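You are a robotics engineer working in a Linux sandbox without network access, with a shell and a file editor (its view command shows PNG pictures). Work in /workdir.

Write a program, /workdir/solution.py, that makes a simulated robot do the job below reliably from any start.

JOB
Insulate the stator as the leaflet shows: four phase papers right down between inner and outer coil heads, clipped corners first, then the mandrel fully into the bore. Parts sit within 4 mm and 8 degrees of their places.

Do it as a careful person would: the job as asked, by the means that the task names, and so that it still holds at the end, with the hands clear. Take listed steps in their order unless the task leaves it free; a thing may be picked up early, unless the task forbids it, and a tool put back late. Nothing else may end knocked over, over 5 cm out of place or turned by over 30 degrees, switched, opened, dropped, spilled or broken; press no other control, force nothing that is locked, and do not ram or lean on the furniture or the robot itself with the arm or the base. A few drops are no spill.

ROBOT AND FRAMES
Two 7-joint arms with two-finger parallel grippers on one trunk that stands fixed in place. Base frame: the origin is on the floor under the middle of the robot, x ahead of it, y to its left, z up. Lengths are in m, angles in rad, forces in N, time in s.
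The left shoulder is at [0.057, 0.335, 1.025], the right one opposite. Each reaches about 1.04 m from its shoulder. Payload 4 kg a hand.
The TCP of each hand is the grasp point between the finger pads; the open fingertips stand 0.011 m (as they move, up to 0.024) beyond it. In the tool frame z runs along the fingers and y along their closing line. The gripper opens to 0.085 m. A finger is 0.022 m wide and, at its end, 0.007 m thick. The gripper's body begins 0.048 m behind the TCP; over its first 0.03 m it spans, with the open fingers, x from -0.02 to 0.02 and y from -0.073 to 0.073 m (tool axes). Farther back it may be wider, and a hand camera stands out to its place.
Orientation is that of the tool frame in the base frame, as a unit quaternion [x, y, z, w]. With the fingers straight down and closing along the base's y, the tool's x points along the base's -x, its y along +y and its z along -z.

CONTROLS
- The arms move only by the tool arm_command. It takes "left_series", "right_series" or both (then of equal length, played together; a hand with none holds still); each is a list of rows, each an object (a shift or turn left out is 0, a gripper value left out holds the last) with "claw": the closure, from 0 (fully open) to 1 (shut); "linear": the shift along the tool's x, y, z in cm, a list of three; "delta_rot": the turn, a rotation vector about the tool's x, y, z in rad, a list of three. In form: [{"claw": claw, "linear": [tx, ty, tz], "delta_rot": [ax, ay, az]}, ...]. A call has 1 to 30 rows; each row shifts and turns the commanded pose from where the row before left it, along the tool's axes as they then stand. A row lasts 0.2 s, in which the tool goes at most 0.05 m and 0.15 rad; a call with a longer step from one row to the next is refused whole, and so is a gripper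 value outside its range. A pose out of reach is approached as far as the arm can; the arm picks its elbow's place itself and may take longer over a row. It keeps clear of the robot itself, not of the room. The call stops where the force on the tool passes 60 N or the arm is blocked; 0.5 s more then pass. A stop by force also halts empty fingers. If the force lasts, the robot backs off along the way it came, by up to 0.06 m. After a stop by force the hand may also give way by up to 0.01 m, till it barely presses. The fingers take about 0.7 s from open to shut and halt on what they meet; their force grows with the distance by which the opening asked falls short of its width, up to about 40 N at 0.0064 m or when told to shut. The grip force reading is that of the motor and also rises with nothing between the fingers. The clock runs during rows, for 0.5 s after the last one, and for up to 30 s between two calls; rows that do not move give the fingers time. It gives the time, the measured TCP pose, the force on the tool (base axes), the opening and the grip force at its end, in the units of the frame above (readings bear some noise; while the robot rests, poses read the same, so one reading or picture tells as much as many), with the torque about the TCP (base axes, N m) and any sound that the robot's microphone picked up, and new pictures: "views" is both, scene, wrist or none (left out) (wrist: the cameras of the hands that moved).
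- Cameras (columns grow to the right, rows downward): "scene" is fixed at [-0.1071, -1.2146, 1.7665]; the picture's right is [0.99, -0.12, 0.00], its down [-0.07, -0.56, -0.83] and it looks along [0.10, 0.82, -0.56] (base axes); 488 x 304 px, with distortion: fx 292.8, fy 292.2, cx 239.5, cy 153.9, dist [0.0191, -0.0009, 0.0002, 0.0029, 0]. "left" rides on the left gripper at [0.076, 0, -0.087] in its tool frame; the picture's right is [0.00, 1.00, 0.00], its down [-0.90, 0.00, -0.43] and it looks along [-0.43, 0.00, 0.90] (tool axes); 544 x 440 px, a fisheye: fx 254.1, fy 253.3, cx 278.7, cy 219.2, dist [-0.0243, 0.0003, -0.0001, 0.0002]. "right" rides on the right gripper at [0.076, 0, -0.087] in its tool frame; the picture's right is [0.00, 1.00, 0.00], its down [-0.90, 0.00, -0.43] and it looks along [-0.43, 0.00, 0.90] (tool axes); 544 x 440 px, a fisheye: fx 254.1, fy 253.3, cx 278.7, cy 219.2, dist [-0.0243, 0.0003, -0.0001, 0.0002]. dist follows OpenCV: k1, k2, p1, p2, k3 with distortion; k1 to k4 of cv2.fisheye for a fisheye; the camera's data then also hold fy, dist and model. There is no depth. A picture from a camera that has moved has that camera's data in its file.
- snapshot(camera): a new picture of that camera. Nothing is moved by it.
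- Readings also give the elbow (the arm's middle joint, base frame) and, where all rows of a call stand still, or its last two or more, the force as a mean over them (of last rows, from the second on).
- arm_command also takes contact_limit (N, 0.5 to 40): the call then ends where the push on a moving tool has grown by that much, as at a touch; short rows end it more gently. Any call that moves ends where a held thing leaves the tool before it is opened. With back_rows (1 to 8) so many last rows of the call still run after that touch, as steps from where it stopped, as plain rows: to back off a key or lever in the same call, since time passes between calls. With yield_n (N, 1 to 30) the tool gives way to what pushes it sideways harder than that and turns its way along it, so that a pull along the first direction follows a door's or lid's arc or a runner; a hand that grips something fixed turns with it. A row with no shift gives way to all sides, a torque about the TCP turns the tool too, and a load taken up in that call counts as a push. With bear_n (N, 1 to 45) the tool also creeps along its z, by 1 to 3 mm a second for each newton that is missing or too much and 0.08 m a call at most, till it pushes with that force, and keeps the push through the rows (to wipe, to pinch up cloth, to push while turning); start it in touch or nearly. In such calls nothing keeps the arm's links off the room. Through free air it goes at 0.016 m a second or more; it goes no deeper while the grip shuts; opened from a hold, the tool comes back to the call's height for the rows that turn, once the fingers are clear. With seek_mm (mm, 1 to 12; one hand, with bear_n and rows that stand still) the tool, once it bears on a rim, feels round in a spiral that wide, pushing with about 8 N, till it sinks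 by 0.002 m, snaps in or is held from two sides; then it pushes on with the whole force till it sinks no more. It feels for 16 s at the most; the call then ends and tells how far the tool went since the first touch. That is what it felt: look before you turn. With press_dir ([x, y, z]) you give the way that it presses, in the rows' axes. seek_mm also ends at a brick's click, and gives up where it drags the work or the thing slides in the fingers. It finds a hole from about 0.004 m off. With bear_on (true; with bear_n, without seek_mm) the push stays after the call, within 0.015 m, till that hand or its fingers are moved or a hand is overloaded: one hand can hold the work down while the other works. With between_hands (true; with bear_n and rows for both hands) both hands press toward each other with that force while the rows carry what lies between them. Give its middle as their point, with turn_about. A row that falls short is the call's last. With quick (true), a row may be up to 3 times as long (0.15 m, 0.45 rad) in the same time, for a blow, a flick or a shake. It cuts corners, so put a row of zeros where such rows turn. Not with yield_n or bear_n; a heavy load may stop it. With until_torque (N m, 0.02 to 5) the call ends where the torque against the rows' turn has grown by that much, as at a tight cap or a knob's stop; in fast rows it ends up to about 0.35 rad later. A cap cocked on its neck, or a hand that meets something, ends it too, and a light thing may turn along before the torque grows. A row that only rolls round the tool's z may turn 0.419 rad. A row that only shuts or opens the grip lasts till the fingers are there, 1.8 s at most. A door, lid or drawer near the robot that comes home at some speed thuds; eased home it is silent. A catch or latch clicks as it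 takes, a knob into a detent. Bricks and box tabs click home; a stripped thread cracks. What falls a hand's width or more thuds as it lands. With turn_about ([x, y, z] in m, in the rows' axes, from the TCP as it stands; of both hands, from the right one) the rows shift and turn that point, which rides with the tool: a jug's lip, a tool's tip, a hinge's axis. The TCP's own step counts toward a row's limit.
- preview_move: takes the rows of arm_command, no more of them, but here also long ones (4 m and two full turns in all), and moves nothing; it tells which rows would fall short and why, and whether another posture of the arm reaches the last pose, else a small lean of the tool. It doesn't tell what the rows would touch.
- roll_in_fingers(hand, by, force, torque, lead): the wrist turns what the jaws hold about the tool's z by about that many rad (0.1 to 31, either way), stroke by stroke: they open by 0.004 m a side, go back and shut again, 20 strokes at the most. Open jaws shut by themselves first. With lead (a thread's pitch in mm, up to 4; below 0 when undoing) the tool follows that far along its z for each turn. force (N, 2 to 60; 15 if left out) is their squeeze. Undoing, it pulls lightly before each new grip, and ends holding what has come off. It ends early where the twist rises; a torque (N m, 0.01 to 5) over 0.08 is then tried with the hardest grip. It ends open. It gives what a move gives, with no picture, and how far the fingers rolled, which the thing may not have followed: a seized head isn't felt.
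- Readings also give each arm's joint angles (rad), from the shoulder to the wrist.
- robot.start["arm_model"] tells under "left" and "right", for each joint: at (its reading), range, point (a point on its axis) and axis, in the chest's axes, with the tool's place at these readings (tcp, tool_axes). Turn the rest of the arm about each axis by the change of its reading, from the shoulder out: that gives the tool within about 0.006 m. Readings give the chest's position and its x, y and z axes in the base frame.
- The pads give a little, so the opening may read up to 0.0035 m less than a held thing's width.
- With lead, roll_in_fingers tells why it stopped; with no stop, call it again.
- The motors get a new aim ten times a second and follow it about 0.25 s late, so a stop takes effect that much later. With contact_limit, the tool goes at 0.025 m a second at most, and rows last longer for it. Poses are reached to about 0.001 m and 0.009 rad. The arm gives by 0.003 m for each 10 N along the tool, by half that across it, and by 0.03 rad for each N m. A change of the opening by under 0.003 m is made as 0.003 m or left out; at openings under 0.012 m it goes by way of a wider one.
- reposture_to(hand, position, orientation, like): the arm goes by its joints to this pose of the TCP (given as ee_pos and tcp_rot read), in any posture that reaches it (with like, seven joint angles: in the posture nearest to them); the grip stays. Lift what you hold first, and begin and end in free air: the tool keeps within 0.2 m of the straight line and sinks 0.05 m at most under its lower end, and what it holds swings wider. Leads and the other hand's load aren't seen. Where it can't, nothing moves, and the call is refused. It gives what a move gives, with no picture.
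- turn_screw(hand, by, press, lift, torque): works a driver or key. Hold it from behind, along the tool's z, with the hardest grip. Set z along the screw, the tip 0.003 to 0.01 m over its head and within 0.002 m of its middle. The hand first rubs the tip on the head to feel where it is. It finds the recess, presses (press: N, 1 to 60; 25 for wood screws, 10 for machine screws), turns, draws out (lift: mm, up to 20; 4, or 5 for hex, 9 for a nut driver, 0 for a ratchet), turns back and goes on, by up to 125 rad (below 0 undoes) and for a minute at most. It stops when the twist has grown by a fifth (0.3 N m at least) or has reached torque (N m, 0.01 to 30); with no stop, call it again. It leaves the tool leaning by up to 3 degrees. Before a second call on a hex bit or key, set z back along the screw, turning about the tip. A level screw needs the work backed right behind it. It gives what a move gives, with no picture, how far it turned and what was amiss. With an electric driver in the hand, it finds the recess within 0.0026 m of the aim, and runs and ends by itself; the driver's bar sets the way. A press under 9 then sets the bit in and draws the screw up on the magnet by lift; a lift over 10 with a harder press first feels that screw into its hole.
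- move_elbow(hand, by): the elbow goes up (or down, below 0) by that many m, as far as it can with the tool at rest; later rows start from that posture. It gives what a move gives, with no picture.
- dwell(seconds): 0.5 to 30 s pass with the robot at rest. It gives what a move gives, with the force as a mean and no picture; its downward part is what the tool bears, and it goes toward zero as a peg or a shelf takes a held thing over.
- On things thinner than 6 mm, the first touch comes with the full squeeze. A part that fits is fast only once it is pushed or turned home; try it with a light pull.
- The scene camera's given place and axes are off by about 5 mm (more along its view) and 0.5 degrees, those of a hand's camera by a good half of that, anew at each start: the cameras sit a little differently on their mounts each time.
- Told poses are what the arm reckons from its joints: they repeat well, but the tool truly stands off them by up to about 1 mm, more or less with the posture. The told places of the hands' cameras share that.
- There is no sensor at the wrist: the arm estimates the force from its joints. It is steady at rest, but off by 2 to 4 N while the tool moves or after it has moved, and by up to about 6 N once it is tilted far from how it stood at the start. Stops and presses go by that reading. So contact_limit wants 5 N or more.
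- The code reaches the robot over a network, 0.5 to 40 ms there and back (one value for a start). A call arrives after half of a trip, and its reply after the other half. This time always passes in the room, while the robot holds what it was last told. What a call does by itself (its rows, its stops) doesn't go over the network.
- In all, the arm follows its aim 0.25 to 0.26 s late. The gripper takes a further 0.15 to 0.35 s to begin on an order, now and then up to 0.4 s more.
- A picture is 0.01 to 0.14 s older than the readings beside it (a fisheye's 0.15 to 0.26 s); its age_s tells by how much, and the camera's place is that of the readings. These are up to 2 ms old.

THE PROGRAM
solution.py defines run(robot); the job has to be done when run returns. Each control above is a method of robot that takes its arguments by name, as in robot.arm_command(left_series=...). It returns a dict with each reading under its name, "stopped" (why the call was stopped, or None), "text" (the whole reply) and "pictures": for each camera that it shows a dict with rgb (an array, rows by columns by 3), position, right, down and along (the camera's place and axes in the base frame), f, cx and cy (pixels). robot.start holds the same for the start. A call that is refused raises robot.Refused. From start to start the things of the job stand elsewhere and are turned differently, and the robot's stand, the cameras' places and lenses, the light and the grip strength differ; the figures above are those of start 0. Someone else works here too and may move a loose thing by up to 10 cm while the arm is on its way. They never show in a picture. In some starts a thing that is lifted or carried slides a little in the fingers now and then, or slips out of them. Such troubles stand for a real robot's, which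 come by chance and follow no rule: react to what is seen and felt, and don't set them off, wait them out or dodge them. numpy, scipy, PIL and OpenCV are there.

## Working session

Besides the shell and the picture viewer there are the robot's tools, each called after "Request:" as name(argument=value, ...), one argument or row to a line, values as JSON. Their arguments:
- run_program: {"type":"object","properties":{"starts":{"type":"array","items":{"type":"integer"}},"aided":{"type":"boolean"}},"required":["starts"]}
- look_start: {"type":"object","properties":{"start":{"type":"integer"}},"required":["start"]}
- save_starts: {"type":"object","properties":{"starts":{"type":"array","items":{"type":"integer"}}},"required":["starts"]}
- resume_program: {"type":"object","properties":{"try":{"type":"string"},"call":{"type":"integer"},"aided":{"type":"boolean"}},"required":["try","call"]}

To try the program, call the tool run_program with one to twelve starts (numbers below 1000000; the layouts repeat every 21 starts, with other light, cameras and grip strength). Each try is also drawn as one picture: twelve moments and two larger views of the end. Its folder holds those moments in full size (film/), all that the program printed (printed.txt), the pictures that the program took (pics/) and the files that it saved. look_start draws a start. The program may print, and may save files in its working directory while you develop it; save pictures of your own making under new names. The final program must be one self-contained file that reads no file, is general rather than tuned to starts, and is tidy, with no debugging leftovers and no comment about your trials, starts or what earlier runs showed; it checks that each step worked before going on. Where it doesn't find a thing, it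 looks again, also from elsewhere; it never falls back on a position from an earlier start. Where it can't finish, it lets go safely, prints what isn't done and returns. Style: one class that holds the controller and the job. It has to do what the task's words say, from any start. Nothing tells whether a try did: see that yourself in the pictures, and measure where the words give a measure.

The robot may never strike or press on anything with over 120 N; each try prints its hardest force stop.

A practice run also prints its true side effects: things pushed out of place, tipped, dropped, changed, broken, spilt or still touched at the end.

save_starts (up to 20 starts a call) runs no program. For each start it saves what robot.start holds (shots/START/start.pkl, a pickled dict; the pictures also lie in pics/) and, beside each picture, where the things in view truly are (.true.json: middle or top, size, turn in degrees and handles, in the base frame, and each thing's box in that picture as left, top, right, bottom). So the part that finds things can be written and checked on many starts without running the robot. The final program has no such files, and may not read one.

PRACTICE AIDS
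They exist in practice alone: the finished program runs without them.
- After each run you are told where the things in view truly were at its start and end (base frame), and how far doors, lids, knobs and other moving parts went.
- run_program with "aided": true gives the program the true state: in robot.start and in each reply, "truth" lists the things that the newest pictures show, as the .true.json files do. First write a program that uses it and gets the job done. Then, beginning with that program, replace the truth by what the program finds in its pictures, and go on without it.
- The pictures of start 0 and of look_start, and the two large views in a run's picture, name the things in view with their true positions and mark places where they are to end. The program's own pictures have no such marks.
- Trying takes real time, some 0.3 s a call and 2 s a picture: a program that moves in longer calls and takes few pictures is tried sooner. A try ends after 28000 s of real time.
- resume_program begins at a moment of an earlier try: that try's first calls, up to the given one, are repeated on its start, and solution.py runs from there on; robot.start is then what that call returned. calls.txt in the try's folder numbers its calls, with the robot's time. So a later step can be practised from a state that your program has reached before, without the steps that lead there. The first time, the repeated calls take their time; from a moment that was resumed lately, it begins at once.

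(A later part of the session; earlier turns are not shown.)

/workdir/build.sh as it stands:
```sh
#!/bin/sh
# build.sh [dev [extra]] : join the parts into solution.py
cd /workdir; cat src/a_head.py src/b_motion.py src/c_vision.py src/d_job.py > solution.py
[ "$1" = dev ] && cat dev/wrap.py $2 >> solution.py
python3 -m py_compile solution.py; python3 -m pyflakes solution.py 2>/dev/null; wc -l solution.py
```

Request:
run_program(
  starts=[200,201,202,203,204,205,206,207,208,209],
)

```text
start 200: the program ran to its end; ended at 296 s after 192 calls; force stops 0; side effects: none; picture: runs/042_start200/film.png
truly, at the start (base frame, m): curved phase paper middle [0.576, 0.229, 0.77], turned 11.0 degrees; curved phase paper middle [0.615, 0.236, 0.77], turned 11.0 degrees; curved phase paper middle [0.654, 0.244, 0.77], turned 11.0 degrees; curved phase paper middle [0.694, 0.251, 0.77], turned 11.0 degrees; short stepped mandrel middle [0.612, -0.114, 0.793], turned -101.0 degrees; phase paper holder middle [0.633, 0.24, 0.752], turned 11.0 degrees
truly, at the end (base frame, m): curved phase paper middle [0.721, 0.033, 0.864], turned -90.0 degrees; curved phase paper middle [0.674, 0.081, 0.864], turned 178.0 degrees; curved phase paper middle [0.72, 0.126, 0.864], turned 91.0 degrees; curved phase paper middle [0.766, 0.082, 0.864], turned 3.0 degrees; short stepped mandrel middle [0.719, 0.08, 0.869], turned -84.0 degrees; preload washer middle [0.61, -0.54, 0.759], turned -90.0 degrees; ball bearing middle [0.61, -0.46, 0.744], turned -90.0 degrees; ball bearing middle [0.61, -0.39, 0.744], turned -90.0 degrees; washer rest middle [0.61, -0.54, 0.749], turned -90.0 degrees
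truly, parts that move: brown spares mailer right inner wall turns from 90 (shut) to 0 (open) degrees: 0 at the start, 0 to 0 on the way, 0 at the end; brown spares mailer right wall top turns from 90 (shut) to 0 (open) degrees: 0 at the start, 0 to 0 on the way, 0 at the end

start 201: the program ran to its end; ended at 344 s after 222 calls; force stops 0; side effects: none; picture: runs/042_start201/film.png
truly, at the start (base frame, m): curved phase paper middle [0.621, 0.19, 0.77], turned 29.0 degrees; curved phase paper middle [0.656, 0.209, 0.77], turned 29.0 degrees; curved phase paper middle [0.691, 0.228, 0.77], turned 29.0 degrees; curved phase paper middle [0.726, 0.248, 0.77], turned 29.0 degrees; short stepped mandrel middle [0.709, -0.25, 0.793], turned 26.0 degrees; cream terminal board middle [0.61, 0.43, 0.751], turned -10.0 degrees; phase paper holder middle [0.672, 0.218, 0.752], turned 29.0 degrees; brown spares mailer right inner wall middle [0.6, 0.548, 0.741], turned to 0.0 degrees (shut 90.0, open 0.0); brown spares mailer right wall top middle [0.6, 0.58, 0.741], turned to 0.0 degrees (shut 90.0, open 0.0); brown spares mailer right front ear middle [0.516, 0.62, 0.741], turned to -0.0 degrees (shut 90.0, open 0.0)
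truly, at the end (base frame, m): curved phase paper middle [0.67, 0.027, 0.864], turned 90.0 degrees; curved phase paper middle [0.67, -0.068, 0.864], turned -90.0 degrees; curved phase paper middle [0.624, -0.02, 0.864], turned 180.0 degrees; curved phase paper middle [0.717, -0.021, 0.864], turned -3.0 degrees; short stepped mandrel middle [0.67, -0.02, 0.869], turned 49.0 degrees; ball bearing middle [0.56, -0.49, 0.744], turned -90.0 degrees; ball bearing middle [0.56, -0.56, 0.744], turned -90.0 degrees; cream terminal board middle [0.61, 0.43, 0.751], turned -10.0 degrees; brown spares mailer right front ear middle [0.516, 0.62, 0.741], turned to -0.0 degrees (shut 90.0, open 0.0); preload washer middle [0.56, -0.64, 0.759], turned -90.0 degrees
truly, parts that move: brown spares mailer right inner wall turns from 90 (shut) to 0 (open) degrees: 0 at the start, 0 to 0 on the way, 0 at the end; brown spares mailer right wall top turns from 90 (shut) to 0 (open) degrees: 0 at the start, 0 to 0 on the way, 0 at the end; brown spares mailer right front ear turns from 90 (shut) to 0 (open) degrees: -0 at the start, -0 to -0 on the way, -0 at the end; brown spares mailer right outer wall turns from 90 (shut) to 0 (open) degrees: -0 at the start, -0 to -0 on the way, -0 at the end; brown spares mailer right back ear turns from 90 (shut) to 0 (open) degrees: 0 at the start, 0 to 0 on the way, 0 at the end; brown spares mailer right lid wing turns from 90 (shut) to 0 (open) degrees: 0 at the start, 0 to 0 on the way, 0 at the end

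start 202: the program ran to its end; ended at 276 s after 179 calls; force stops 0; side effects: none; picture: runs/042_start202/film.png
truly, at the start (base frame, m): curved phase paper middle [0.651, 0.266, 0.77], turned -14.0 degrees; curved phase paper middle [0.689, 0.257, 0.77], turned -14.0 degrees; curved phase paper middle [0.728, 0.247, 0.77], turned -14.0 degrees; curved phase paper middle [0.767, 0.238, 0.77], turned -14.0 degrees; short stepped mandrel middle [0.642, -0.154, 0.793], turned -105.0 degrees; phase paper holder middle [0.707, 0.252, 0.752], turned -14.0 degrees; cream terminal board middle [0.71, 0.48, 0.751], turned -10.0 degrees
truly, at the end (base frame, m): curved phase paper middle [0.723, 0.031, 0.864], turned 179.0 degrees; curved phase paper middle [0.769, 0.076, 0.864], turned 91.0 degrees; curved phase paper middle [0.771, -0.017, 0.864], turned -88.0 degrees; curved phase paper middle [0.817, 0.031, 0.864], turned 1.0 degrees; short stepped mandrel middle [0.77, 0.03, 0.869], turned -89.0 degrees
truly, parts that move: brown spares mailer right inner wall turns from 90 (shut) to 0 (open) degrees: 0 at the start, 0 to 0 on the way, 0 at the end; brown spares mailer right wall top turns from 90 (shut) to 0 (open) degrees: 0 at the start, 0 to 0 on the way, 0 at the end; brown spares mailer right outer wall turns from 90 (shut) to 0 (open) degrees: -0 at the start, -0 to -0 on the way, -0 at the end; brown spares mailer right front ear turns from 90 (shut) to 0 (open) degrees: -0 at the start, -0 to -0 on the way, -0 at the end; brown spares mailer right back ear turns from 90 (shut) to 0 (open) degrees: 0 at the start, 0 to 0 on the way, 0 at the end; brown spares mailer right lid wing turns from 90 (shut) to 0 (open) degrees: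 0 at the start, 0 to 0 on the way, 0 at the end

start 203: the program ran to its end; ended at 292 s after 185 calls; force stops 0; side effects: none; picture: runs/042_start203/film.png
truly, at the start (base frame, m): curved phase paper middle [0.564, 0.156, 0.77], turned 19.0 degrees; curved phase paper middle [0.602, 0.169, 0.77], turned 19.0 degrees; curved phase paper middle [0.64, 0.182, 0.77], turned 19.0 degrees; curved phase paper middle [0.678, 0.195, 0.77], turned 19.0 degrees; short stepped mandrel middle [0.717, -0.214, 0.793], turned -70.0 degrees; cream terminal board middle [0.56, 0.38, 0.751], turned -10.0 degrees; phase paper holder middle [0.619, 0.175, 0.752], turned 19.0 degrees; brown spares mailer right inner wall middle [0.55, 0.498, 0.741], turned to 0.0 degrees (shut 90.0, open 0.0); brown spares mailer right wall top middle [0.55, 0.53, 0.741], turned to 0.0 degrees (shut 90.0, open 0.0); brown spares mailer right front ear middle [0.466, 0.57, 0.741], turned to -0.0 degrees (shut 90.0, open 0.0); brown spares mailer right outer wall middle [0.55, 0.562, 0.741], turned to -0.0 degrees (shut 90.0, open 0.0)
truly, at the end (base frame, m): curved phase paper middle [0.621, -0.022, 0.864], turned 90.0 degrees; curved phase paper middle [0.667, -0.07, 0.864], turned 1.0 degrees; curved phase paper middle [0.621, -0.118, 0.864], turned -89.0 degrees; curved phase paper middle [0.573, -0.07, 0.864], turned 180.0 degrees; short stepped mandrel middle [0.619, -0.071, 0.869], turned -52.0 degrees; brown spares mailer right front ear middle [0.466, 0.57, 0.741], turned to -0.0 degrees (shut 90.0, open 0.0); ball bearing middle [0.51, -0.54, 0.744], turned -90.0 degrees; brown spares mailer right inner wall middle [0.55, 0.498, 0.741], turned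 to 0.0 degrees (shut 90.0, open 0.0); cream terminal board middle [0.56, 0.38, 0.751], turned -10.0 degrees; brown spares mailer right wall top middle [0.55, 0.53, 0.741], turned to 0.0 degrees (shut 90.0, open 0.0); ball bearing middle [0.51, -0.61, 0.744], turned -90.0 degrees; brown spares mailer right outer wall middle [0.55, 0.562, 0.741], turned to -0.0 degrees (shut 90.0, open 0.0); brass spacer middle [0.6, -0.53, 0.744], turned -90.0 degrees; brown spares mailer front wall middle [0.465, 0.68, 0.741], turned to 0.0 degrees (shut 90.0, open 0.0)
truly, parts that move: brown spares mailer right inner wall turns from 90 (shut) to 0 (open) degrees: 0 at the start, 0 to 0 on the way, 0 at the end; brown spares mailer right wall top turns from 90 (shut) to 0 (open) degrees: 0 at the start, 0 to 0 on the way, 0 at the end; brown spares mailer right front ear turns from 90 (shut) to 0 (open) degrees: -0 at the start, -0 to -0 on the way, -0 at the end; brown spares mailer right outer wall turns from 90 (shut) to 0 (open) degrees: -0 at the start, -0 to -0 on the way, -0 at the end; brown spares mailer right back ear turns from 90 (shut) to 0 (open) degrees: 0 at the start, 0 to 0 on the way, 0 at the end; brown spares mailer right lid wing turns from 90 (shut) to 0 (open) degrees: 0 at the start, 0 to 0 on the way, 0 at the end; brown spares mailer front wall turns from 90 (shut) to 0 (open) degrees: 0 at the start, 0 to 0 on the way, 0 at the end

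start 204: the program ran to its end; ended at 260 s after 165 calls; force stops 0; side effects: none; picture: runs/042_start204/film.png
truly, at the start (base frame, m): curved phase paper middle [0.696, -0.348, 0.77], turned -72.0 degrees; curved phase paper middle [0.708, -0.386, 0.77], turned -72.0 degrees; curved phase paper middle [0.721, -0.424, 0.77], turned -72.0 degrees; curved phase paper middle [0.733, -0.462, 0.77], turned -72.0 degrees; short stepped mandrel middle [0.506, -0.627, 0.793], turned -131.0 degrees; leaflet middle [0.756, -0.693, 0.873], turned -134.0 degrees; phase paper holder middle [0.714, -0.403, 0.752], turned -72.0 degrees; brass spacer middle [0.226, -0.764, 0.744], turned -135.0 degrees; cage rotor middle [0.29, -0.87, 0.822], turned -135.0 degrees
truly, at the end (base frame, m): curved phase paper middle [0.599, -0.42, 0.864], turned 45.0 degrees; curved phase paper middle [0.534, -0.418, 0.864], turned 135.0 degrees; curved phase paper middle [0.533, -0.485, 0.864], turned -136.0 degrees; curved phase paper middle [0.599, -0.485, 0.864], turned -44.0 degrees; short stepped mandrel middle [0.565, -0.452, 0.869], turned -108.0 degrees
truly, parts that move: brown spares mailer right inner wall turns from 90 (shut) to 0 (open) degrees: 0 at the start, 0 to 0 on the way, 0 at the end

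start 205: the program ran to its end; ended at 396 s after 253 calls; force stops 0; side effects: none; picture: runs/042_start205/film.png
truly, at the start (base frame, m): curved phase paper middle [0.572, -0.006, 0.77], turned 20.0 degrees; curved phase paper middle [0.61, 0.007, 0.77], turned 20.0 degrees; curved phase paper middle [0.648, 0.021, 0.77], turned 20.0 degrees; curved phase paper middle [0.685, 0.034, 0.77], turned 20.0 degrees; short stepped mandrel middle [0.717, -0.361, 0.793], turned -119.0 degrees; phase paper holder middle [0.627, 0.013, 0.752], turned 20.0 degrees
truly, at the end (base frame, m): curved phase paper middle [0.72, -0.167, 0.864], turned -91.0 degrees; curved phase paper middle [0.72, -0.073, 0.864], turned 90.0 degrees; curved phase paper middle [0.673, -0.121, 0.864], turned -179.0 degrees; curved phase paper middle [0.767, -0.12, 0.864], turned 0.0 degrees; short stepped mandrel middle [0.72, -0.119, 0.869], turned -96.0 degrees; brown spares mailer right front ear middle [0.566, 0.52, 0.741], turned to -0.0 degrees (shut 90.0, open 0.0)
truly, parts that move: brown spares mailer right front ear turns from 90 (shut) to 0 (open) degrees: -0 at the start, -0 to -0 on the way, -0 at the end; brown spares mailer right inner wall turns from 90 (shut) to 0 (open) degrees: 0 at the start, 0 to 0 on the way, 0 at the end; brown spares mailer right wall top turns from 90 (shut) to 0 (open) degrees: 0 at the start, 0 to 0 on the way, 0 at the end

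start 206: the program ran to its end; ended at 616 s after 369 calls; force stops 0; side effects: none; picture: runs/042_start206/film.png
truly, at the start (base frame, m): curved phase paper middle [0.538, 0.272, 0.77], turned -8.0 degrees; curved phase paper middle [0.577, 0.266, 0.77], turned -8.0 degrees; curved phase paper middle [0.617, 0.261, 0.77], turned -8.0 degrees; curved phase paper middle [0.657, 0.255, 0.77], turned -8.0 degrees; short stepped mandrel middle [0.627, -0.09, 0.793], turned -80.0 degrees; phase paper holder middle [0.596, 0.264, 0.752], turned -8.0 degrees; cream terminal board middle [0.66, 0.53, 0.751], turned -10.0 degrees; ball bearing middle [0.61, -0.39, 0.744], turned -90.0 degrees
truly, at the end (base frame, m): curved phase paper middle [0.672, 0.08, 0.864], turned 179.0 degrees; curved phase paper middle [0.719, 0.033, 0.864], turned -91.0 degrees; curved phase paper middle [0.767, 0.082, 0.864], turned 1.0 degrees; curved phase paper middle [0.72, 0.127, 0.864], turned 90.0 degrees; short stepped mandrel middle [0.721, 0.08, 0.869], turned -59.0 degrees; preload washer middle [0.61, -0.54, 0.759], turned -90.0 degrees; ball bearing middle [0.61, -0.46, 0.744], turned -90.0 degrees; ball bearing middle [0.61, -0.39, 0.744], turned -90.0 degrees; washer rest middle [0.61, -0.54, 0.749], turned -90.0 degrees
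truly, parts that move: brown spares mailer right inner wall turns from 90 (shut) to 0 (open) degrees: 0 at the start, 0 to 0 on the way, 0 at the end; brown spares mailer right wall top turns from 90 (shut) to 0 (open) degrees: 0 at the start, 0 to 0 on the way, 0 at the end

start 207: the program ran to its end; ended at 297 s after 193 calls; force stops 0; side effects: none; picture: runs/042_start207/film.png
truly, at the start (base frame, m): curved phase paper middle [0.599, 0.151, 0.77], turned 2.0 degrees; curved phase paper middle [0.639, 0.153, 0.77], turned 2.0 degrees; curved phase paper middle [0.679, 0.154, 0.77], turned 2.0 degrees; curved phase paper middle [0.719, 0.156, 0.77], turned 2.0 degrees; short stepped mandrel middle [0.615, -0.208, 0.793], turned -53.0 degrees; phase paper holder middle [0.657, 0.154, 0.752], turned 2.0 degrees
truly, at the end (base frame, m): curved phase paper middle [0.673, -0.019, 0.864], turned 178.0 degrees; curved phase paper middle [0.72, -0.066, 0.864], turned -90.0 degrees; curved phase paper middle [0.719, 0.027, 0.864], turned 90.0 degrees; curved phase paper middle [0.767, -0.02, 0.864], turned 1.0 degrees; short stepped mandrel middle [0.72, -0.021, 0.869], turned -88.0 degrees; ball bearing middle [0.61, -0.49, 0.744], turned -90.0 degrees; ball bearing middle [0.61, -0.56, 0.744], turned -90.0 degrees
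truly, parts that move: brown spares mailer right inner wall turns from 90 (shut) to 0 (open) degrees: 0 at the start, 0 to 0 on the way, 0 at the end; brown spares mailer right wall top turns from 90 (shut) to 0 (open) degrees: 0 at the start, 0 to 0 on the way, 0 at the end

start 208: the program ran to its end; ended at 312 s after 205 calls; force stops 0; side effects: none; picture: runs/042_start208/film.png
truly, at the start (base frame, m): curved phase paper middle [0.637, 0.209, 0.77], turned -4.0 degrees; curved phase paper middle [0.677, 0.206, 0.77], turned -4.0 degrees; curved phase paper middle [0.717, 0.204, 0.77], turned -4.0 degrees; curved phase paper middle [0.756, 0.201, 0.77], turned -4.0 degrees; short stepped mandrel middle [0.598, -0.183, 0.793], turned -110.0 degrees; cream terminal board middle [0.61, 0.48, 0.751], turned -10.0 degrees; phase paper holder middle [0.695, 0.205, 0.752], turned -4.0 degrees; brown spares mailer right inner wall middle [0.6, 0.598, 0.741], turned to 0.0 degrees (shut 90.0, open 0.0); brown spares mailer right wall top middle [0.6, 0.63, 0.741], turned to 0.0 degrees (shut 90.0, open 0.0); brown spares mailer right front ear middle [0.516, 0.67, 0.741], turned to -0.0 degrees (shut 90.0, open 0.0)
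truly, at the end (base frame, m): curved phase paper middle [0.671, -0.016, 0.864], turned -89.0 degrees; curved phase paper middle [0.67, 0.076, 0.864], turned 90.0 degrees; curved phase paper middle [0.623, 0.029, 0.864], turned -180.0 degrees; curved phase paper middle [0.717, 0.031, 0.864], turned 1.0 degrees; short stepped mandrel middle [0.669, 0.03, 0.869], turned -97.0 degrees; ball bearing middle [0.56, -0.44, 0.744], turned -90.0 degrees; ball bearing middle [0.56, -0.51, 0.744], turned -90.0 degrees; preload washer middle [0.56, -0.59, 0.759], turned -90.0 degrees; washer rest middle [0.56, -0.59, 0.749], turned -90.0 degrees; cream terminal board middle [0.61, 0.48, 0.751], turned -10.0 degrees
truly, parts that move: brown spares mailer right inner wall turns from 90 (shut) to 0 (open) degrees: 0 at the start, 0 to 0 on the way, 0 at the end; brown spares mailer right wall top turns from 90 (shut) to 0 (open) degrees: 0 at the start, 0 to 0 on the way, 0 at the end; brown spares mailer right front ear turns from 90 (shut) to 0 (open) degrees: -0 at the start, -0 to -0 on the way, -0 at the end

start 209: the program ran to its end; ended at 321 s after 201 calls; force stops 0; side effects: none; picture: runs/042_start209/film.png
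truly, at the start (base frame, m): curved phase paper middle [0.605, 0.149, 0.77], turned 25.0 degrees; curved phase paper middle [0.641, 0.166, 0.77], turned 25.0 degrees; curved phase paper middle [0.677, 0.183, 0.77], turned 25.0 degrees; curved phase paper middle [0.713, 0.2, 0.77], turned 25.0 degrees; short stepped mandrel middle [0.635, -0.258, 0.793], turned 177.0 degrees; phase paper holder middle [0.658, 0.174, 0.752], turned 25.0 degrees; cream terminal board middle [0.66, 0.43, 0.751], turned -10.0 degrees
truly, at the end (base frame, m): curved phase paper middle [0.721, -0.067, 0.864], turned -90.0 degrees; curved phase paper middle [0.673, -0.02, 0.864], turned 180.0 degrees; curved phase paper middle [0.72, 0.027, 0.864], turned 91.0 degrees; curved phase paper middle [0.767, -0.02, 0.864], turned 0.0 degrees; short stepped mandrel middle [0.719, -0.02, 0.869], turned -111.0 degrees; ball bearing middle [0.61, -0.49, 0.744], turned -90.0 degrees
truly, parts that move: brown spares mailer right inner wall turns from 90 (shut) to 0 (open) degrees: 0 at the start, 0 to 0 on the way, 0 at the end; brown spares mailer right wall top turns from 90 (shut) to 0 (open) degrees: 0 at the start, 0 to 0 on the way, 0 at the end; brown spares mailer right outer wall turns from 90 (shut) to 0 (open) degrees: -0 at the start, -0 to -0 on the way, -0 at the end; brown spares mailer right back ear turns from 90 (shut) to 0 (open) degrees: 0 at the start, 0 to 0 on the way, 0 at the end; brown spares mailer right front ear turns from 90 (shut) to 0 (open) degrees: -0 at the start, -0 to -0 on the way, -0 at the end; brown spares mailer right lid wing turns from 90 (shut) to 0 (open) degrees: 0 at the start, 0 to 0 on the way, 0 at the end
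```

View /workdir/runs/042_start206/film.png

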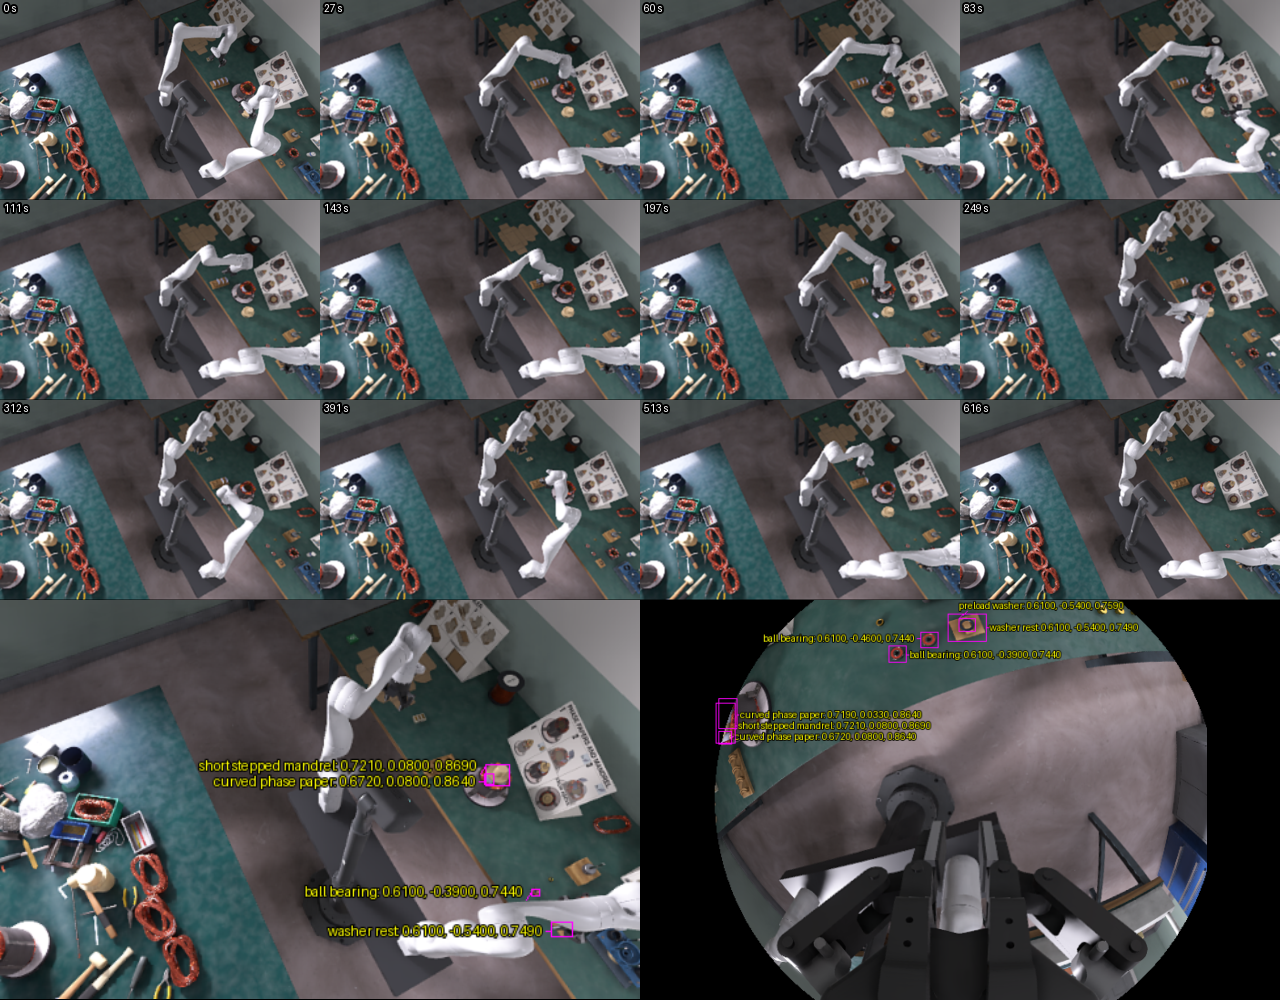

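```bash
cd /workdir && cat runs/042_*/printed.txt | head; ls runs/042_start206/pics | head -8; ls runs/042_start206/pics | wc -l
```

```text
000_left.json
000_left.png
000_right.json
000_right.png
000_scene.json
000_scene.png
011_left.json
011_left.png
138
```

```bash
cd /workdir && cp solution.py dev/clean_042.py && cp -r src dev/src_v6 && grep -l "left the tool" runs/0[2-4]*/log.txt | wc -l; ./build.sh dev
```

```text
24
1496 solution.py
```

Request:
run_program(
  starts=[210,211,212,213,214,215,216,217,218,219,220,225],
  aided=true,
)

```text
start 210: the program ran to its end; ended at 628 s after 363 calls; force stops 0; side effects: none; picture: runs/043_start210/film.png
truly, at the start (base frame, m): curved phase paper middle [0.528, 0.207, 0.77], turned -24.0 degrees; curved phase paper middle [0.565, 0.191, 0.77], turned -24.0 degrees; curved phase paper middle [0.601, 0.174, 0.77], turned -24.0 degrees; curved phase paper middle [0.638, 0.158, 0.77], turned -24.0 degrees; short stepped mandrel middle [0.641, -0.29, 0.793], turned 126.0 degrees; phase paper holder middle [0.582, 0.183, 0.752], turned -24.0 degrees; cream terminal board middle [0.61, 0.43, 0.751], turned -10.0 degrees; brown spares mailer right inner wall middle [0.6, 0.548, 0.741], turned to 0.0 degrees (shut 90.0, open 0.0)
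truly, at the end (base frame, m): curved phase paper middle [0.623, -0.021, 0.864], turned 179.0 degrees; curved phase paper middle [0.67, 0.027, 0.864], turned 90.0 degrees; curved phase paper middle [0.67, -0.067, 0.864], turned -90.0 degrees; curved phase paper middle [0.716, -0.022, 0.864], turned -2.0 degrees; short stepped mandrel middle [0.67, -0.02, 0.869], turned 117.0 degrees; ball bearing middle [0.56, -0.49, 0.744], turned -90.0 degrees; ball bearing middle [0.56, -0.56, 0.744], turned -90.0 degrees; cream terminal board middle [0.61, 0.43, 0.751], turned -10.0 degrees; brown spares mailer right front ear middle [0.516, 0.62, 0.741], turned to -0.0 degrees (shut 90.0, open 0.0); preload washer middle [0.56, -0.64, 0.759], turned -90.0 degrees; brown spares mailer right inner wall middle [0.6, 0.548, 0.741], turned to 0.0 degrees (shut 90.0, open 0.0)
truly, parts that move: brown spares mailer right inner wall turns from 90 (shut) to 0 (open) degrees: 0 at the start, 0 to 0 on the way, 0 at the end; brown spares mailer right front ear turns from 90 (shut) to 0 (open) degrees: -0 at the start, -0 to -0 on the way, -0 at the end; brown spares mailer right wall top turns from 90 (shut) to 0 (open) degrees: 0 at the start, 0 to 0 on the way, 0 at the end; brown spares mailer right outer wall turns from 90 (shut) to 0 (open) degrees: -0 at the start, -0 to -0 on the way, -0 at the end; brown spares mailer right back ear turns from 90 (shut) to 0 (open) degrees: 0 at the start, 0 to 0 on the way, 0 at the end; brown spares mailer right lid wing turns from 90 (shut) to 0 (open) degrees: 0 at the start, 0 to 0 on the way, 0 at the end
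ERR [1.1, 0.3, 2.1, 0.3] 0.5 todo [] time 628.2 calls 362

start 211: the program ran to its end; ended at 509 s after 316 calls; force stops 0; side effects: none; picture: runs/043_start211/film.png
truly, at the start (base frame, m): curved phase paper middle [0.606, 0.071, 0.77], turned -9.0 degrees; curved phase paper middle [0.646, 0.065, 0.77], turned -9.0 degrees; curved phase paper middle [0.686, 0.059, 0.77], turned -9.0 degrees; curved phase paper middle [0.725, 0.053, 0.77], turned -9.0 degrees; short stepped mandrel middle [0.746, -0.27, 0.793], turned -70.0 degrees; cream terminal board middle [0.61, 0.33, 0.751], turned -10.0 degrees
truly, at the end (base frame, m): curved phase paper middle [0.67, -0.168, 0.864], turned -90.0 degrees; curved phase paper middle [0.669, -0.074, 0.864], turned 92.0 degrees; curved phase paper middle [0.623, -0.121, 0.864], turned -178.0 degrees; curved phase paper middle [0.716, -0.119, 0.864], turned 2.0 degrees; short stepped mandrel middle [0.67, -0.119, 0.869], turned -51.0 degrees; brown spares mailer right front ear middle [0.516, 0.52, 0.741], turned to -0.0 degrees (shut 90.0, open 0.0); ball bearing middle [0.56, -0.59, 0.744], turned -90.0 degrees; brown spares mailer right inner wall middle [0.6, 0.448, 0.741], turned to 0.0 degrees (shut 90.0, open 0.0); brown spares mailer right wall top middle [0.6, 0.48, 0.741], turned to 0.0 degrees (shut 90.0, open 0.0); brown spares mailer front wall middle [0.515, 0.63, 0.741], turned to 0.0 degrees (shut 90.0, open 0.0); brown spares mailer right outer wall middle [0.6, 0.512, 0.741], turned to -0.0 degrees (shut 90.0, open 0.0)
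truly, parts that move: brown spares mailer right front ear turns from 90 (shut) to 0 (open) degrees: -0 at the start, -0 to -0 on the way, -0 at the end; brown spares mailer right inner wall turns from 90 (shut) to 0 (open) degrees: 0 at the start, 0 to 0 on the way, 0 at the end; brown spares mailer right wall top turns from 90 (shut) to 0 (open) degrees: 0 at the start, 0 to 0 on the way, 0 at the end; brown spares mailer right outer wall turns from 90 (shut) to 0 (open) degrees: -0 at the start, -0 to -0 on the way, -0 at the end; brown spares mailer front wall turns from 90 (shut) to 0 (open) degrees: 0 at the start, 0 to 0 on the way, 0 at the end; brown spares mailer right back ear turns from 90 (shut) to 0 (open) degrees: 0 at the start, 0 to 0 on the way, 0 at the end
ERR [0.9, 1.3, 1.1, 1.1] 1.1 todo [] time 508.7 calls 317

start 212: the program ran to its end; ended at 299 s after 196 calls; force stops 0; side effects: none; picture: runs/043_start212/film.png
truly, at the start (base frame, m): curved phase paper middle [0.496, 0.19, 0.77], turned -12.0 degrees; curved phase paper middle [0.536, 0.182, 0.77], turned -12.0 degrees; curved phase paper middle [0.575, 0.173, 0.77], turned -12.0 degrees; curved phase paper middle [0.614, 0.165, 0.77], turned -12.0 degrees; short stepped mandrel middle [0.712, -0.226, 0.793], turned -76.0 degrees; phase paper holder middle [0.553, 0.178, 0.752], turned -12.0 degrees; cream terminal board middle [0.56, 0.38, 0.751], turned -10.0 degrees
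truly, at the end (base frame, m): curved phase paper middle [0.619, -0.024, 0.864], turned 91.0 degrees; curved phase paper middle [0.573, -0.068, 0.864], turned 180.0 degrees; curved phase paper middle [0.62, -0.117, 0.864], turned -91.0 degrees; curved phase paper middle [0.666, -0.071, 0.864], turned 0.0 degrees; short stepped mandrel middle [0.621, -0.07, 0.869], turned -54.0 degrees; ball bearing middle [0.51, -0.54, 0.744], turned -90.0 degrees; brown spares mailer right front ear middle [0.466, 0.57, 0.741], turned to -0.0 degrees (shut 90.0, open 0.0); brown spares mailer right inner wall middle [0.55, 0.498, 0.741], turned to 0.0 degrees (shut 90.0, open 0.0); cream terminal board middle [0.56, 0.38, 0.751], turned -10.0 degrees; brown spares mailer right wall top middle [0.55, 0.53, 0.741], turned to 0.0 degrees (shut 90.0, open 0.0); ball bearing middle [0.51, -0.61, 0.744], turned -90.0 degrees; brown spares mailer right outer wall middle [0.55, 0.562, 0.741], turned to -0.0 degrees (shut 90.0, open 0.0); brass spacer middle [0.6, -0.53, 0.744], turned -90.0 degrees
truly, parts that move: brown spares mailer right front ear turns from 90 (shut) to 0 (open) degrees: -0 at the start, -0 to -0 on the way, -0 at the end; brown spares mailer right inner wall turns from 90 (shut) to 0 (open) degrees: 0 at the start, 0 to 0 on the way, 0 at the end; brown spares mailer right wall top turns from 90 (shut) to 0 (open) degrees: 0 at the start, 0 to 0 on the way, 0 at the end; brown spares mailer right outer wall turns from 90 (shut) to 0 (open) degrees: -0 at the start, -0 to -0 on the way, -0 at the end; brown spares mailer right back ear turns from 90 (shut) to 0 (open) degrees: 0 at the start, 0 to 0 on the way, 0 at the end; brown spares mailer right lid wing turns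 from 90 (shut) to 0 (open) degrees: 0 at the start, 0 to 0 on the way, 0 at the end
ERR [2.0, 0.3, 1.2, 1.2] 1.1 todo [] time 298.7 calls 197

start 213: the program ran to its end; ended at 1460 s after 863 calls; force stops 0; side effects: none; picture: runs/043_start213/film.png
truly, at the start (base frame, m): curved phase paper middle [0.624, 0.16, 0.77], turned 29.0 degrees; curved phase paper middle [0.659, 0.18, 0.77], turned 29.0 degrees; curved phase paper middle [0.694, 0.199, 0.77], turned 29.0 degrees; curved phase paper middle [0.728, 0.219, 0.77], turned 29.0 degrees; short stepped mandrel middle [0.543, -0.249, 0.793], turned -105.0 degrees; cream terminal board middle [0.61, 0.38, 0.751], turned -10.0 degrees; phase paper holder middle [0.675, 0.189, 0.752], turned 29.0 degrees
truly, at the end (base frame, m): curved phase paper middle [0.67, -0.117, 0.864], turned -90.0 degrees; curved phase paper middle [0.623, -0.07, 0.864], turned 180.0 degrees; curved phase paper middle [0.689, 0.197, 0.77], turned 29.0 degrees; curved phase paper middle [0.717, -0.072, 0.864], turned -1.0 degrees; short stepped mandrel middle [0.543, -0.249, 0.793], turned -105.0 degrees; brown spares mailer right front ear middle [0.516, 0.57, 0.741], turned to -0.0 degrees (shut 90.0, open 0.0); ball bearing middle [0.56, -0.54, 0.744], turned -90.0 degrees; brown spares mailer right inner wall middle [0.6, 0.498, 0.741], turned to 0.0 degrees (shut 90.0, open 0.0); cream terminal board middle [0.61, 0.38, 0.751], turned -10.0 degrees; brown spares mailer right wall top middle [0.6, 0.53, 0.741], turned to 0.0 degrees (shut 90.0, open 0.0); ball bearing middle [0.56, -0.61, 0.744], turned -90.0 degrees; brown spares mailer right outer wall middle [0.6, 0.562, 0.741], turned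 to -0.0 degrees (shut 90.0, open 0.0)
truly, parts that move: brown spares mailer right front ear turns from 90 (shut) to 0 (open) degrees: -0 at the start, -0 to -0 on the way, -0 at the end; brown spares mailer right inner wall turns from 90 (shut) to 0 (open) degrees: 0 at the start, 0 to 0 on the way, 0 at the end; brown spares mailer right wall top turns from 90 (shut) to 0 (open) degrees: 0 at the start, 0 to 0 on the way, 0 at the end; brown spares mailer right outer wall turns from 90 (shut) to 0 (open) degrees: -0 at the start, -0 to -0 on the way, -0 at the end; brown spares mailer right back ear turns from 90 (shut) to 0 (open) degrees: 0 at the start, 0 to 0 on the way, 0 at the end; brown spares mailer right lid wing turns from 90 (shut) to 0 (open) degrees: 0 at the start, 0 to 0 on the way, 0 at the end; brown spares mailer back wall turns from 90 (shut) to 0 (open) degrees: -0 at the start, -0 to -0 on the way, -0 at the end; brown spares mailer lid turns from 90 (shut) to 0 (open) degrees: -0 at the start, -0 to -0 on the way, -0 at the end
Stopped: no paper could be put into the left gap. Not put in: the paper of the left gap, the mandrel.
ERR [0.3, 0.3, 1.9, 66.3] 232.4 todo ['left', 'mandrel'] time 1459.7 calls 864

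start 214: the program ran to its end; ended at 507 s after 337 calls; force stops 0; side effects: none; picture: runs/043_start214/film.png
truly, at the start (base frame, m): curved phase paper middle [0.538, 0.212, 0.77], turned 11.0 degrees; curved phase paper middle [0.578, 0.219, 0.77], turned 11.0 degrees; curved phase paper middle [0.617, 0.227, 0.77], turned 11.0 degrees; curved phase paper middle [0.656, 0.234, 0.77], turned 11.0 degrees; short stepped mandrel middle [0.747, -0.201, 0.793], turned -173.0 degrees; phase paper holder middle [0.596, 0.223, 0.752], turned 11.0 degrees; cream terminal board middle [0.66, 0.48, 0.751], turned -10.0 degrees
truly, at the end (base frame, m): curved phase paper middle [0.673, 0.03, 0.864], turned 178.0 degrees; curved phase paper middle [0.72, 0.077, 0.864], turned 90.0 degrees; curved phase paper middle [0.72, -0.017, 0.864], turned -91.0 degrees; curved phase paper middle [0.766, 0.03, 0.864], turned 0.0 degrees; short stepped mandrel middle [0.72, 0.03, 0.869], turned -124.0 degrees; ball bearing middle [0.61, -0.44, 0.744], turned -90.0 degrees; ball bearing middle [0.61, -0.51, 0.744], turned -90.0 degrees; preload washer middle [0.61, -0.59, 0.759], turned -90.0 degrees
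truly, parts that move: brown spares mailer right inner wall turns from 90 (shut) to 0 (open) degrees: 0 at the start, 0 to 0 on the way, 0 at the end; brown spares mailer right wall top turns from 90 (shut) to 0 (open) degrees: 0 at the start, 0 to 0 on the way, 0 at the end; brown spares mailer right outer wall turns from 90 (shut) to 0 (open) degrees: -0 at the start, -0 to -0 on the way, -0 at the end; brown spares mailer right front ear turns from 90 (shut) to 0 (open) degrees: -0 at the start, -0 to -0 on the way, -0 at the end
ERR [0.3, 0.3, 0.7, 0.3] 0.5 todo [] time 506.7 calls 338

start 215: the program ran to its end; ended at 310 s after 199 calls; force stops 0; side effects: none; picture: runs/043_start215/film.png
truly, at the start (base frame, m): curved phase paper middle [0.514, 0.231, 0.77], turned -15.0 degrees; curved phase paper middle [0.553, 0.221, 0.77], turned -15.0 degrees; curved phase paper middle [0.591, 0.211, 0.77], turned -15.0 degrees; curved phase paper middle [0.63, 0.2, 0.77], turned -15.0 degrees; short stepped mandrel middle [0.552, -0.197, 0.793], turned -60.0 degrees; phase paper holder middle [0.57, 0.216, 0.752], turned -15.0 degrees; cream terminal board middle [0.61, 0.48, 0.751], turned -10.0 degrees; brown spares mailer right inner wall middle [0.6, 0.598, 0.741], turned to 0.0 degrees (shut 90.0, open 0.0)
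truly, at the end (base frame, m): curved phase paper middle [0.624, 0.032, 0.864], turned 179.0 degrees; curved phase paper middle [0.671, -0.017, 0.864], turned -89.0 degrees; curved phase paper middle [0.67, 0.078, 0.864], turned 90.0 degrees; curved phase paper middle [0.717, 0.031, 0.864], turned 1.0 degrees; short stepped mandrel middle [0.67, 0.03, 0.869], turned -40.0 degrees; ball bearing middle [0.56, -0.44, 0.744], turned -90.0 degrees; ball bearing middle [0.56, -0.51, 0.744], turned -90.0 degrees; preload washer middle [0.56, -0.59, 0.759], turned -90.0 degrees; washer rest middle [0.56, -0.59, 0.749], turned -90.0 degrees; cream terminal board middle [0.61, 0.48, 0.751], turned -10.0 degrees
truly, parts that move: brown spares mailer right inner wall turns from 90 (shut) to 0 (open) degrees: 0 at the start, 0 to 0 on the way, 0 at the end; brown spares mailer right wall top turns from 90 (shut) to 0 (open) degrees: 0 at the start, 0 to 0 on the way, 0 at the end; brown spares mailer right front ear turns from 90 (shut) to 0 (open) degrees: -0 at the start, -0 to -0 on the way, -0 at the end; brown spares mailer right outer wall turns from 90 (shut) to 0 (open) degrees: -0 at the start, -0 to -0 on the way, -0 at the end
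ERR [2.1, 1.1, 1.1, 1.3] 0.5 todo [] time 310.0 calls 200

start 216: the program ran to its end; ended at 342 s after 234 calls; force stops 0; side effects: none; picture: runs/043_start216/film.png
truly, at the start (base frame, m): curved phase paper middle [0.583, 0.192, 0.77], turned 16.0 degrees; curved phase paper middle [0.622, 0.202, 0.77], turned 16.0 degrees; curved phase paper middle [0.66, 0.213, 0.77], turned 16.0 degrees; curved phase paper middle [0.699, 0.224, 0.77], turned 16.0 degrees; short stepped mandrel middle [0.657, -0.152, 0.793], turned -78.0 degrees; phase paper holder middle [0.64, 0.207, 0.752], turned 16.0 degrees; cream terminal board middle [0.61, 0.48, 0.751], turned -10.0 degrees
truly, at the end (base frame, m): curved phase paper middle [0.671, 0.076, 0.864], turned 89.0 degrees; curved phase paper middle [0.716, 0.03, 0.864], turned 0.0 degrees; curved phase paper middle [0.624, 0.031, 0.864], turned -180.0 degrees; curved phase paper middle [0.671, -0.017, 0.864], turned -89.0 degrees; short stepped mandrel middle [0.669, 0.03, 0.869], turned -60.0 degrees; ball bearing middle [0.56, -0.44, 0.744], turned -90.0 degrees; ball bearing middle [0.56, -0.51, 0.744], turned -90.0 degrees; preload washer middle [0.56, -0.59, 0.759], turned -90.0 degrees; cream terminal board middle [0.61, 0.48, 0.751], turned -10.0 degrees; washer rest middle [0.56, -0.59, 0.749], turned -90.0 degrees
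truly, parts that move: brown spares mailer right inner wall turns from 90 (shut) to 0 (open) degrees: 0 at the start, 0 to 0 on the way, 0 at the end; brown spares mailer right wall top turns from 90 (shut) to 0 (open) degrees: 0 at the start, 0 to 0 on the way, 0 at the end
ERR [1.2, 1.1, 0.7, 1.2] 1.1 todo [] time 341.5 calls 235

start 217: the program ran to its end; ended at 332 s after 211 calls; force stops 0; side effects: none; picture: runs/043_start217/film.png
truly, at the start (base frame, m): curved phase paper middle [0.5, 0.022, 0.77], turned 19.0 degrees; curved phase paper middle [0.538, 0.035, 0.77], turned 19.0 degrees; curved phase paper middle [0.575, 0.048, 0.77], turned 19.0 degrees; curved phase paper middle [0.613, 0.061, 0.77], turned 19.0 degrees; short stepped mandrel middle [0.558, -0.345, 0.793], turned -78.0 degrees; phase paper holder middle [0.555, 0.041, 0.752], turned 19.0 degrees
truly, at the end (base frame, m): curved phase paper middle [0.717, -0.121, 0.864], turned -1.0 degrees; curved phase paper middle [0.669, -0.167, 0.864], turned -91.0 degrees; curved phase paper middle [0.669, -0.074, 0.864], turned 91.0 degrees; curved phase paper middle [0.622, -0.119, 0.864], turned 178.0 degrees; short stepped mandrel middle [0.669, -0.12, 0.869], turned -10.0 degrees; brown spares mailer right front ear middle [0.516, 0.52, 0.741], turned to -0.0 degrees (shut 90.0, open 0.0); brown spares mailer right inner wall middle [0.6, 0.448, 0.741], turned to 0.0 degrees (shut 90.0, open 0.0); brown spares mailer right wall top middle [0.6, 0.48, 0.741], turned to 0.0 degrees (shut 90.0, open 0.0); brown spares mailer front wall middle [0.515, 0.63, 0.741], turned to 0.0 degrees (shut 90.0, open 0.0); brown spares mailer right outer wall middle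 [0.6, 0.512, 0.741], turned to -0.0 degrees (shut 90.0, open 0.0); ball bearing middle [0.56, -0.59, 0.744], turned -90.0 degrees
truly, parts that move: brown spares mailer right front ear turns from 90 (shut) to 0 (open) degrees: -0 at the start, -0 to -0 on the way, -0 at the end; brown spares mailer right inner wall turns from 90 (shut) to 0 (open) degrees: 0 at the start, 0 to 0 on the way, 0 at the end; brown spares mailer right wall top turns from 90 (shut) to 0 (open) degrees: 0 at the start, 0 to 0 on the way, 0 at the end; brown spares mailer front wall turns from 90 (shut) to 0 (open) degrees: 0 at the start, 0 to 0 on the way, 0 at the end; brown spares mailer right outer wall turns from 90 (shut) to 0 (open) degrees: -0 at the start, -0 to -0 on the way, -0 at the end
ERR [1.6, 1.1, 1.1, 1.2] 1.1 todo [] time 331.9 calls 212

start 218: the program ran to its end; ended at 498 s after 320 calls; force stops 0; side effects: none; picture: runs/043_start218/film.png
truly, at the start (base frame, m): curved phase paper middle [0.565, 0.206, 0.77], turned -5.0 degrees; curved phase paper middle [0.604, 0.202, 0.77], turned -5.0 degrees; curved phase paper middle [0.644, 0.199, 0.77], turned -5.0 degrees; curved phase paper middle [0.684, 0.195, 0.77], turned -5.0 degrees; short stepped mandrel middle [0.726, -0.175, 0.793], turned -63.0 degrees; phase paper holder middle [0.623, 0.201, 0.752], turned -5.0 degrees; cream terminal board middle [0.61, 0.48, 0.751], turned -10.0 degrees
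truly, at the end (base frame, m): curved phase paper middle [0.67, -0.017, 0.864], turned -90.0 degrees; curved phase paper middle [0.67, 0.076, 0.864], turned 90.0 degrees; curved phase paper middle [0.624, 0.032, 0.864], turned 178.0 degrees; curved phase paper middle [0.716, 0.029, 0.864], turned -1.0 degrees; short stepped mandrel middle [0.669, 0.03, 0.869], turned -47.0 degrees; ball bearing middle [0.56, -0.44, 0.744], turned -90.0 degrees; ball bearing middle [0.56, -0.51, 0.744], turned -90.0 degrees; preload washer middle [0.56, -0.59, 0.759], turned -90.0 degrees; cream terminal board middle [0.61, 0.48, 0.751], turned -10.0 degrees; washer rest middle [0.56, -0.59, 0.749], turned -90.0 degrees
truly, parts that move: brown spares mailer right inner wall turns from 90 (shut) to 0 (open) degrees: 0 at the start, 0 to 0 on the way, 0 at the end; brown spares mailer right wall top turns from 90 (shut) to 0 (open) degrees: 0 at the start, 0 to 0 on the way, 0 at the end
ERR [2.0, 0.3, 1.2, 0.7] 1.1 todo [] time 497.9 calls 321

start 219: the program ran to its end; ended at 829 s after 488 calls; force stops 0; side effects: none; picture: runs/043_start219/film.png
truly, at the start (base frame, m): curved phase paper middle [0.497, -0.005, 0.77], turned 22.0 degrees; curved phase paper middle [0.534, 0.01, 0.77], turned 22.0 degrees; curved phase paper middle [0.571, 0.025, 0.77], turned 22.0 degrees; curved phase paper middle [0.608, 0.04, 0.77], turned 22.0 degrees; short stepped mandrel middle [0.762, -0.345, 0.793], turned -96.0 degrees; phase paper holder middle [0.551, 0.017, 0.752], turned 22.0 degrees; cream terminal board middle [0.61, 0.33, 0.751], turned -10.0 degrees; ball bearing middle [0.56, -0.59, 0.744], turned -90.0 degrees
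truly, at the end (base frame, m): curved phase paper middle [0.716, -0.12, 0.864], turned -1.0 degrees; curved phase paper middle [0.669, -0.167, 0.864], turned -91.0 degrees; curved phase paper middle [0.624, -0.121, 0.864], turned -179.0 degrees; curved phase paper middle [0.67, -0.073, 0.864], turned 89.0 degrees; short stepped mandrel middle [0.671, -0.12, 0.869], turned -80.0 degrees; brown spares mailer right front ear middle [0.516, 0.52, 0.741], turned to -0.0 degrees (shut 90.0, open 0.0); brown spares mailer right inner wall middle [0.6, 0.448, 0.741], turned to 0.0 degrees (shut 90.0, open 0.0); brown spares mailer right wall top middle [0.6, 0.48, 0.741], turned to 0.0 degrees (shut 90.0, open 0.0); brown spares mailer front wall middle [0.515, 0.63, 0.741], turned to 0.0 degrees (shut 90.0, open 0.0); brown spares mailer right outer wall middle [0.6, 0.512, 0.741], turned to -0.0 degrees (shut 90.0, open 0.0); ball bearing middle [0.56, -0.59, 0.744], turned -90.0 degrees
truly, parts that move: brown spares mailer right front ear turns from 90 (shut) to 0 (open) degrees: -0 at the start, -0 to -0 on the way, -0 at the end; brown spares mailer right inner wall turns from 90 (shut) to 0 (open) degrees: 0 at the start, 0 to 0 on the way, 0 at the end; brown spares mailer right wall top turns from 90 (shut) to 0 (open) degrees: 0 at the start, 0 to 0 on the way, 0 at the end; brown spares mailer right outer wall turns from 90 (shut) to 0 (open) degrees: -0 at the start, -0 to -0 on the way, -0 at the end; brown spares mailer front wall turns from 90 (shut) to 0 (open) degrees: 0 at the start, 0 to 0 on the way, 0 at the end
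ERR [1.3, 1.0, 0.7, 0.3] 1.1 todo [] time 828.8 calls 489

start 220: the program ran to its end; ended at 291 s after 187 calls; force stops 0; side effects: none; picture: runs/043_start220/film.png
truly, at the start (base frame, m): curved phase paper middle [0.529, 0.184, 0.77], turned -19.0 degrees; curved phase paper middle [0.567, 0.171, 0.77], turned -19.0 degrees; curved phase paper middle [0.604, 0.158, 0.77], turned -19.0 degrees; curved phase paper middle [0.642, 0.145, 0.77], turned -19.0 degrees; short stepped mandrel middle [0.768, -0.296, 0.793], turned 38.0 degrees; phase paper holder middle [0.584, 0.165, 0.752], turned -19.0 degrees; cream terminal board middle [0.61, 0.38, 0.751], turned -10.0 degrees; brown spares mailer right inner wall middle [0.6, 0.498, 0.741], turned to 0.0 degrees (shut 90.0, open 0.0); brown spares mailer right wall top middle [0.6, 0.53, 0.741], turned to 0.0 degrees (shut 90.0, open 0.0); brown spares mailer right front ear middle [0.516, 0.57, 0.741], turned to -0.0 degrees (shut 90.0, open 0.0)
truly, at the end (base frame, m): curved phase paper middle [0.623, -0.072, 0.864], turned -180.0 degrees; curved phase paper middle [0.67, -0.022, 0.864], turned 90.0 degrees; curved phase paper middle [0.668, -0.116, 0.864], turned -92.0 degrees; curved phase paper middle [0.717, -0.07, 0.864], turned 0.0 degrees; short stepped mandrel middle [0.669, -0.069, 0.869], turned 51.0 degrees; brown spares mailer right front ear middle [0.516, 0.57, 0.741], turned to -0.0 degrees (shut 90.0, open 0.0); ball bearing middle [0.56, -0.54, 0.744], turned -90.0 degrees; brown spares mailer right inner wall middle [0.6, 0.498, 0.741], turned to 0.0 degrees (shut 90.0, open 0.0); cream terminal board middle [0.61, 0.38, 0.751], turned -10.0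 degrees; brown spares mailer right wall top middle [0.6, 0.53, 0.741], turned to 0.0 degrees (shut 90.0, open 0.0); ball bearing middle [0.56, -0.61, 0.744], turned -90.0 degrees; brown spares mailer right outer wall middle [0.6, 0.562, 0.741], turned to -0.0 degrees (shut 90.0, open 0.0)
truly, parts that move: brown spares mailer right inner wall turns from 90 (shut) to 0 (open) degrees: 0 at the start, 0 to 0 on the way, 0 at the end; brown spares mailer right wall top turns from 90 (shut) to 0 (open) degrees: 0 at the start, 0 to 0 on the way, 0 at the end; brown spares mailer right front ear turns from 90 (shut) to 0 (open) degrees: -0 at the start, -0 to -0 on the way, -0 at the end; brown spares mailer right outer wall turns from 90 (shut) to 0 (open) degrees: -0 at the start, -0 to -0 on the way, -0 at the end; brown spares mailer right back ear turns from 90 (shut) to 0 (open) degrees: 0 at the start, 0 to 0 on the way, 0 at the end
ERR [2.1, 2.1, 0.3, 1.3] 1.5 todo [] time 291.2 calls 188

start 225: the program ran to its end; ended at 386 s after 234 calls; force stops 0; side effects: none; picture: runs/043_start225/film.png
truly, at the start (base frame, m): curved phase paper middle [0.696, -0.348, 0.77], turned -72.0 degrees; curved phase paper middle [0.708, -0.386, 0.77], turned -72.0 degrees; curved phase paper middle [0.721, -0.424, 0.77], turned -72.0 degrees; curved phase paper middle [0.733, -0.462, 0.77], turned -72.0 degrees; short stepped mandrel middle [0.506, -0.627, 0.793], turned -131.0 degrees
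truly, at the end (base frame, m): curved phase paper middle [0.6, -0.42, 0.864], turned 44.0 degrees; curved phase paper middle [0.533, -0.486, 0.864], turned -137.0 degrees; curved phase paper middle [0.532, -0.421, 0.864], turned 135.0 degrees; curved phase paper middle [0.599, -0.485, 0.864], turned -45.0 degrees; short stepped mandrel middle [0.565, -0.452, 0.869], turned -111.0 degrees
truly, parts that move: brown spares mailer right inner wall turns from 90 (shut) to 0 (open) degrees: 0 at the start, 0 to 0 on the way, 0 at the end; brown spares mailer right wall top turns from 90 (shut) to 0 (open) degrees: 0 at the start, 0 to 0 on the way, 0 at the end; brown spares mailer right outer wall turns from 90 (shut) to 0 (open) degrees: -0 at the start, -0 to -0 on the way, -0 at the end; brown spares mailer right back ear turns from 90 (shut) to 0 (open) degrees: 0 at the start, 0 to 0 on the way, 0 at the end
ERR [1.0, 0.9, 1.3, 2.0] 1.1 todo [] time 386.0 calls 235
```

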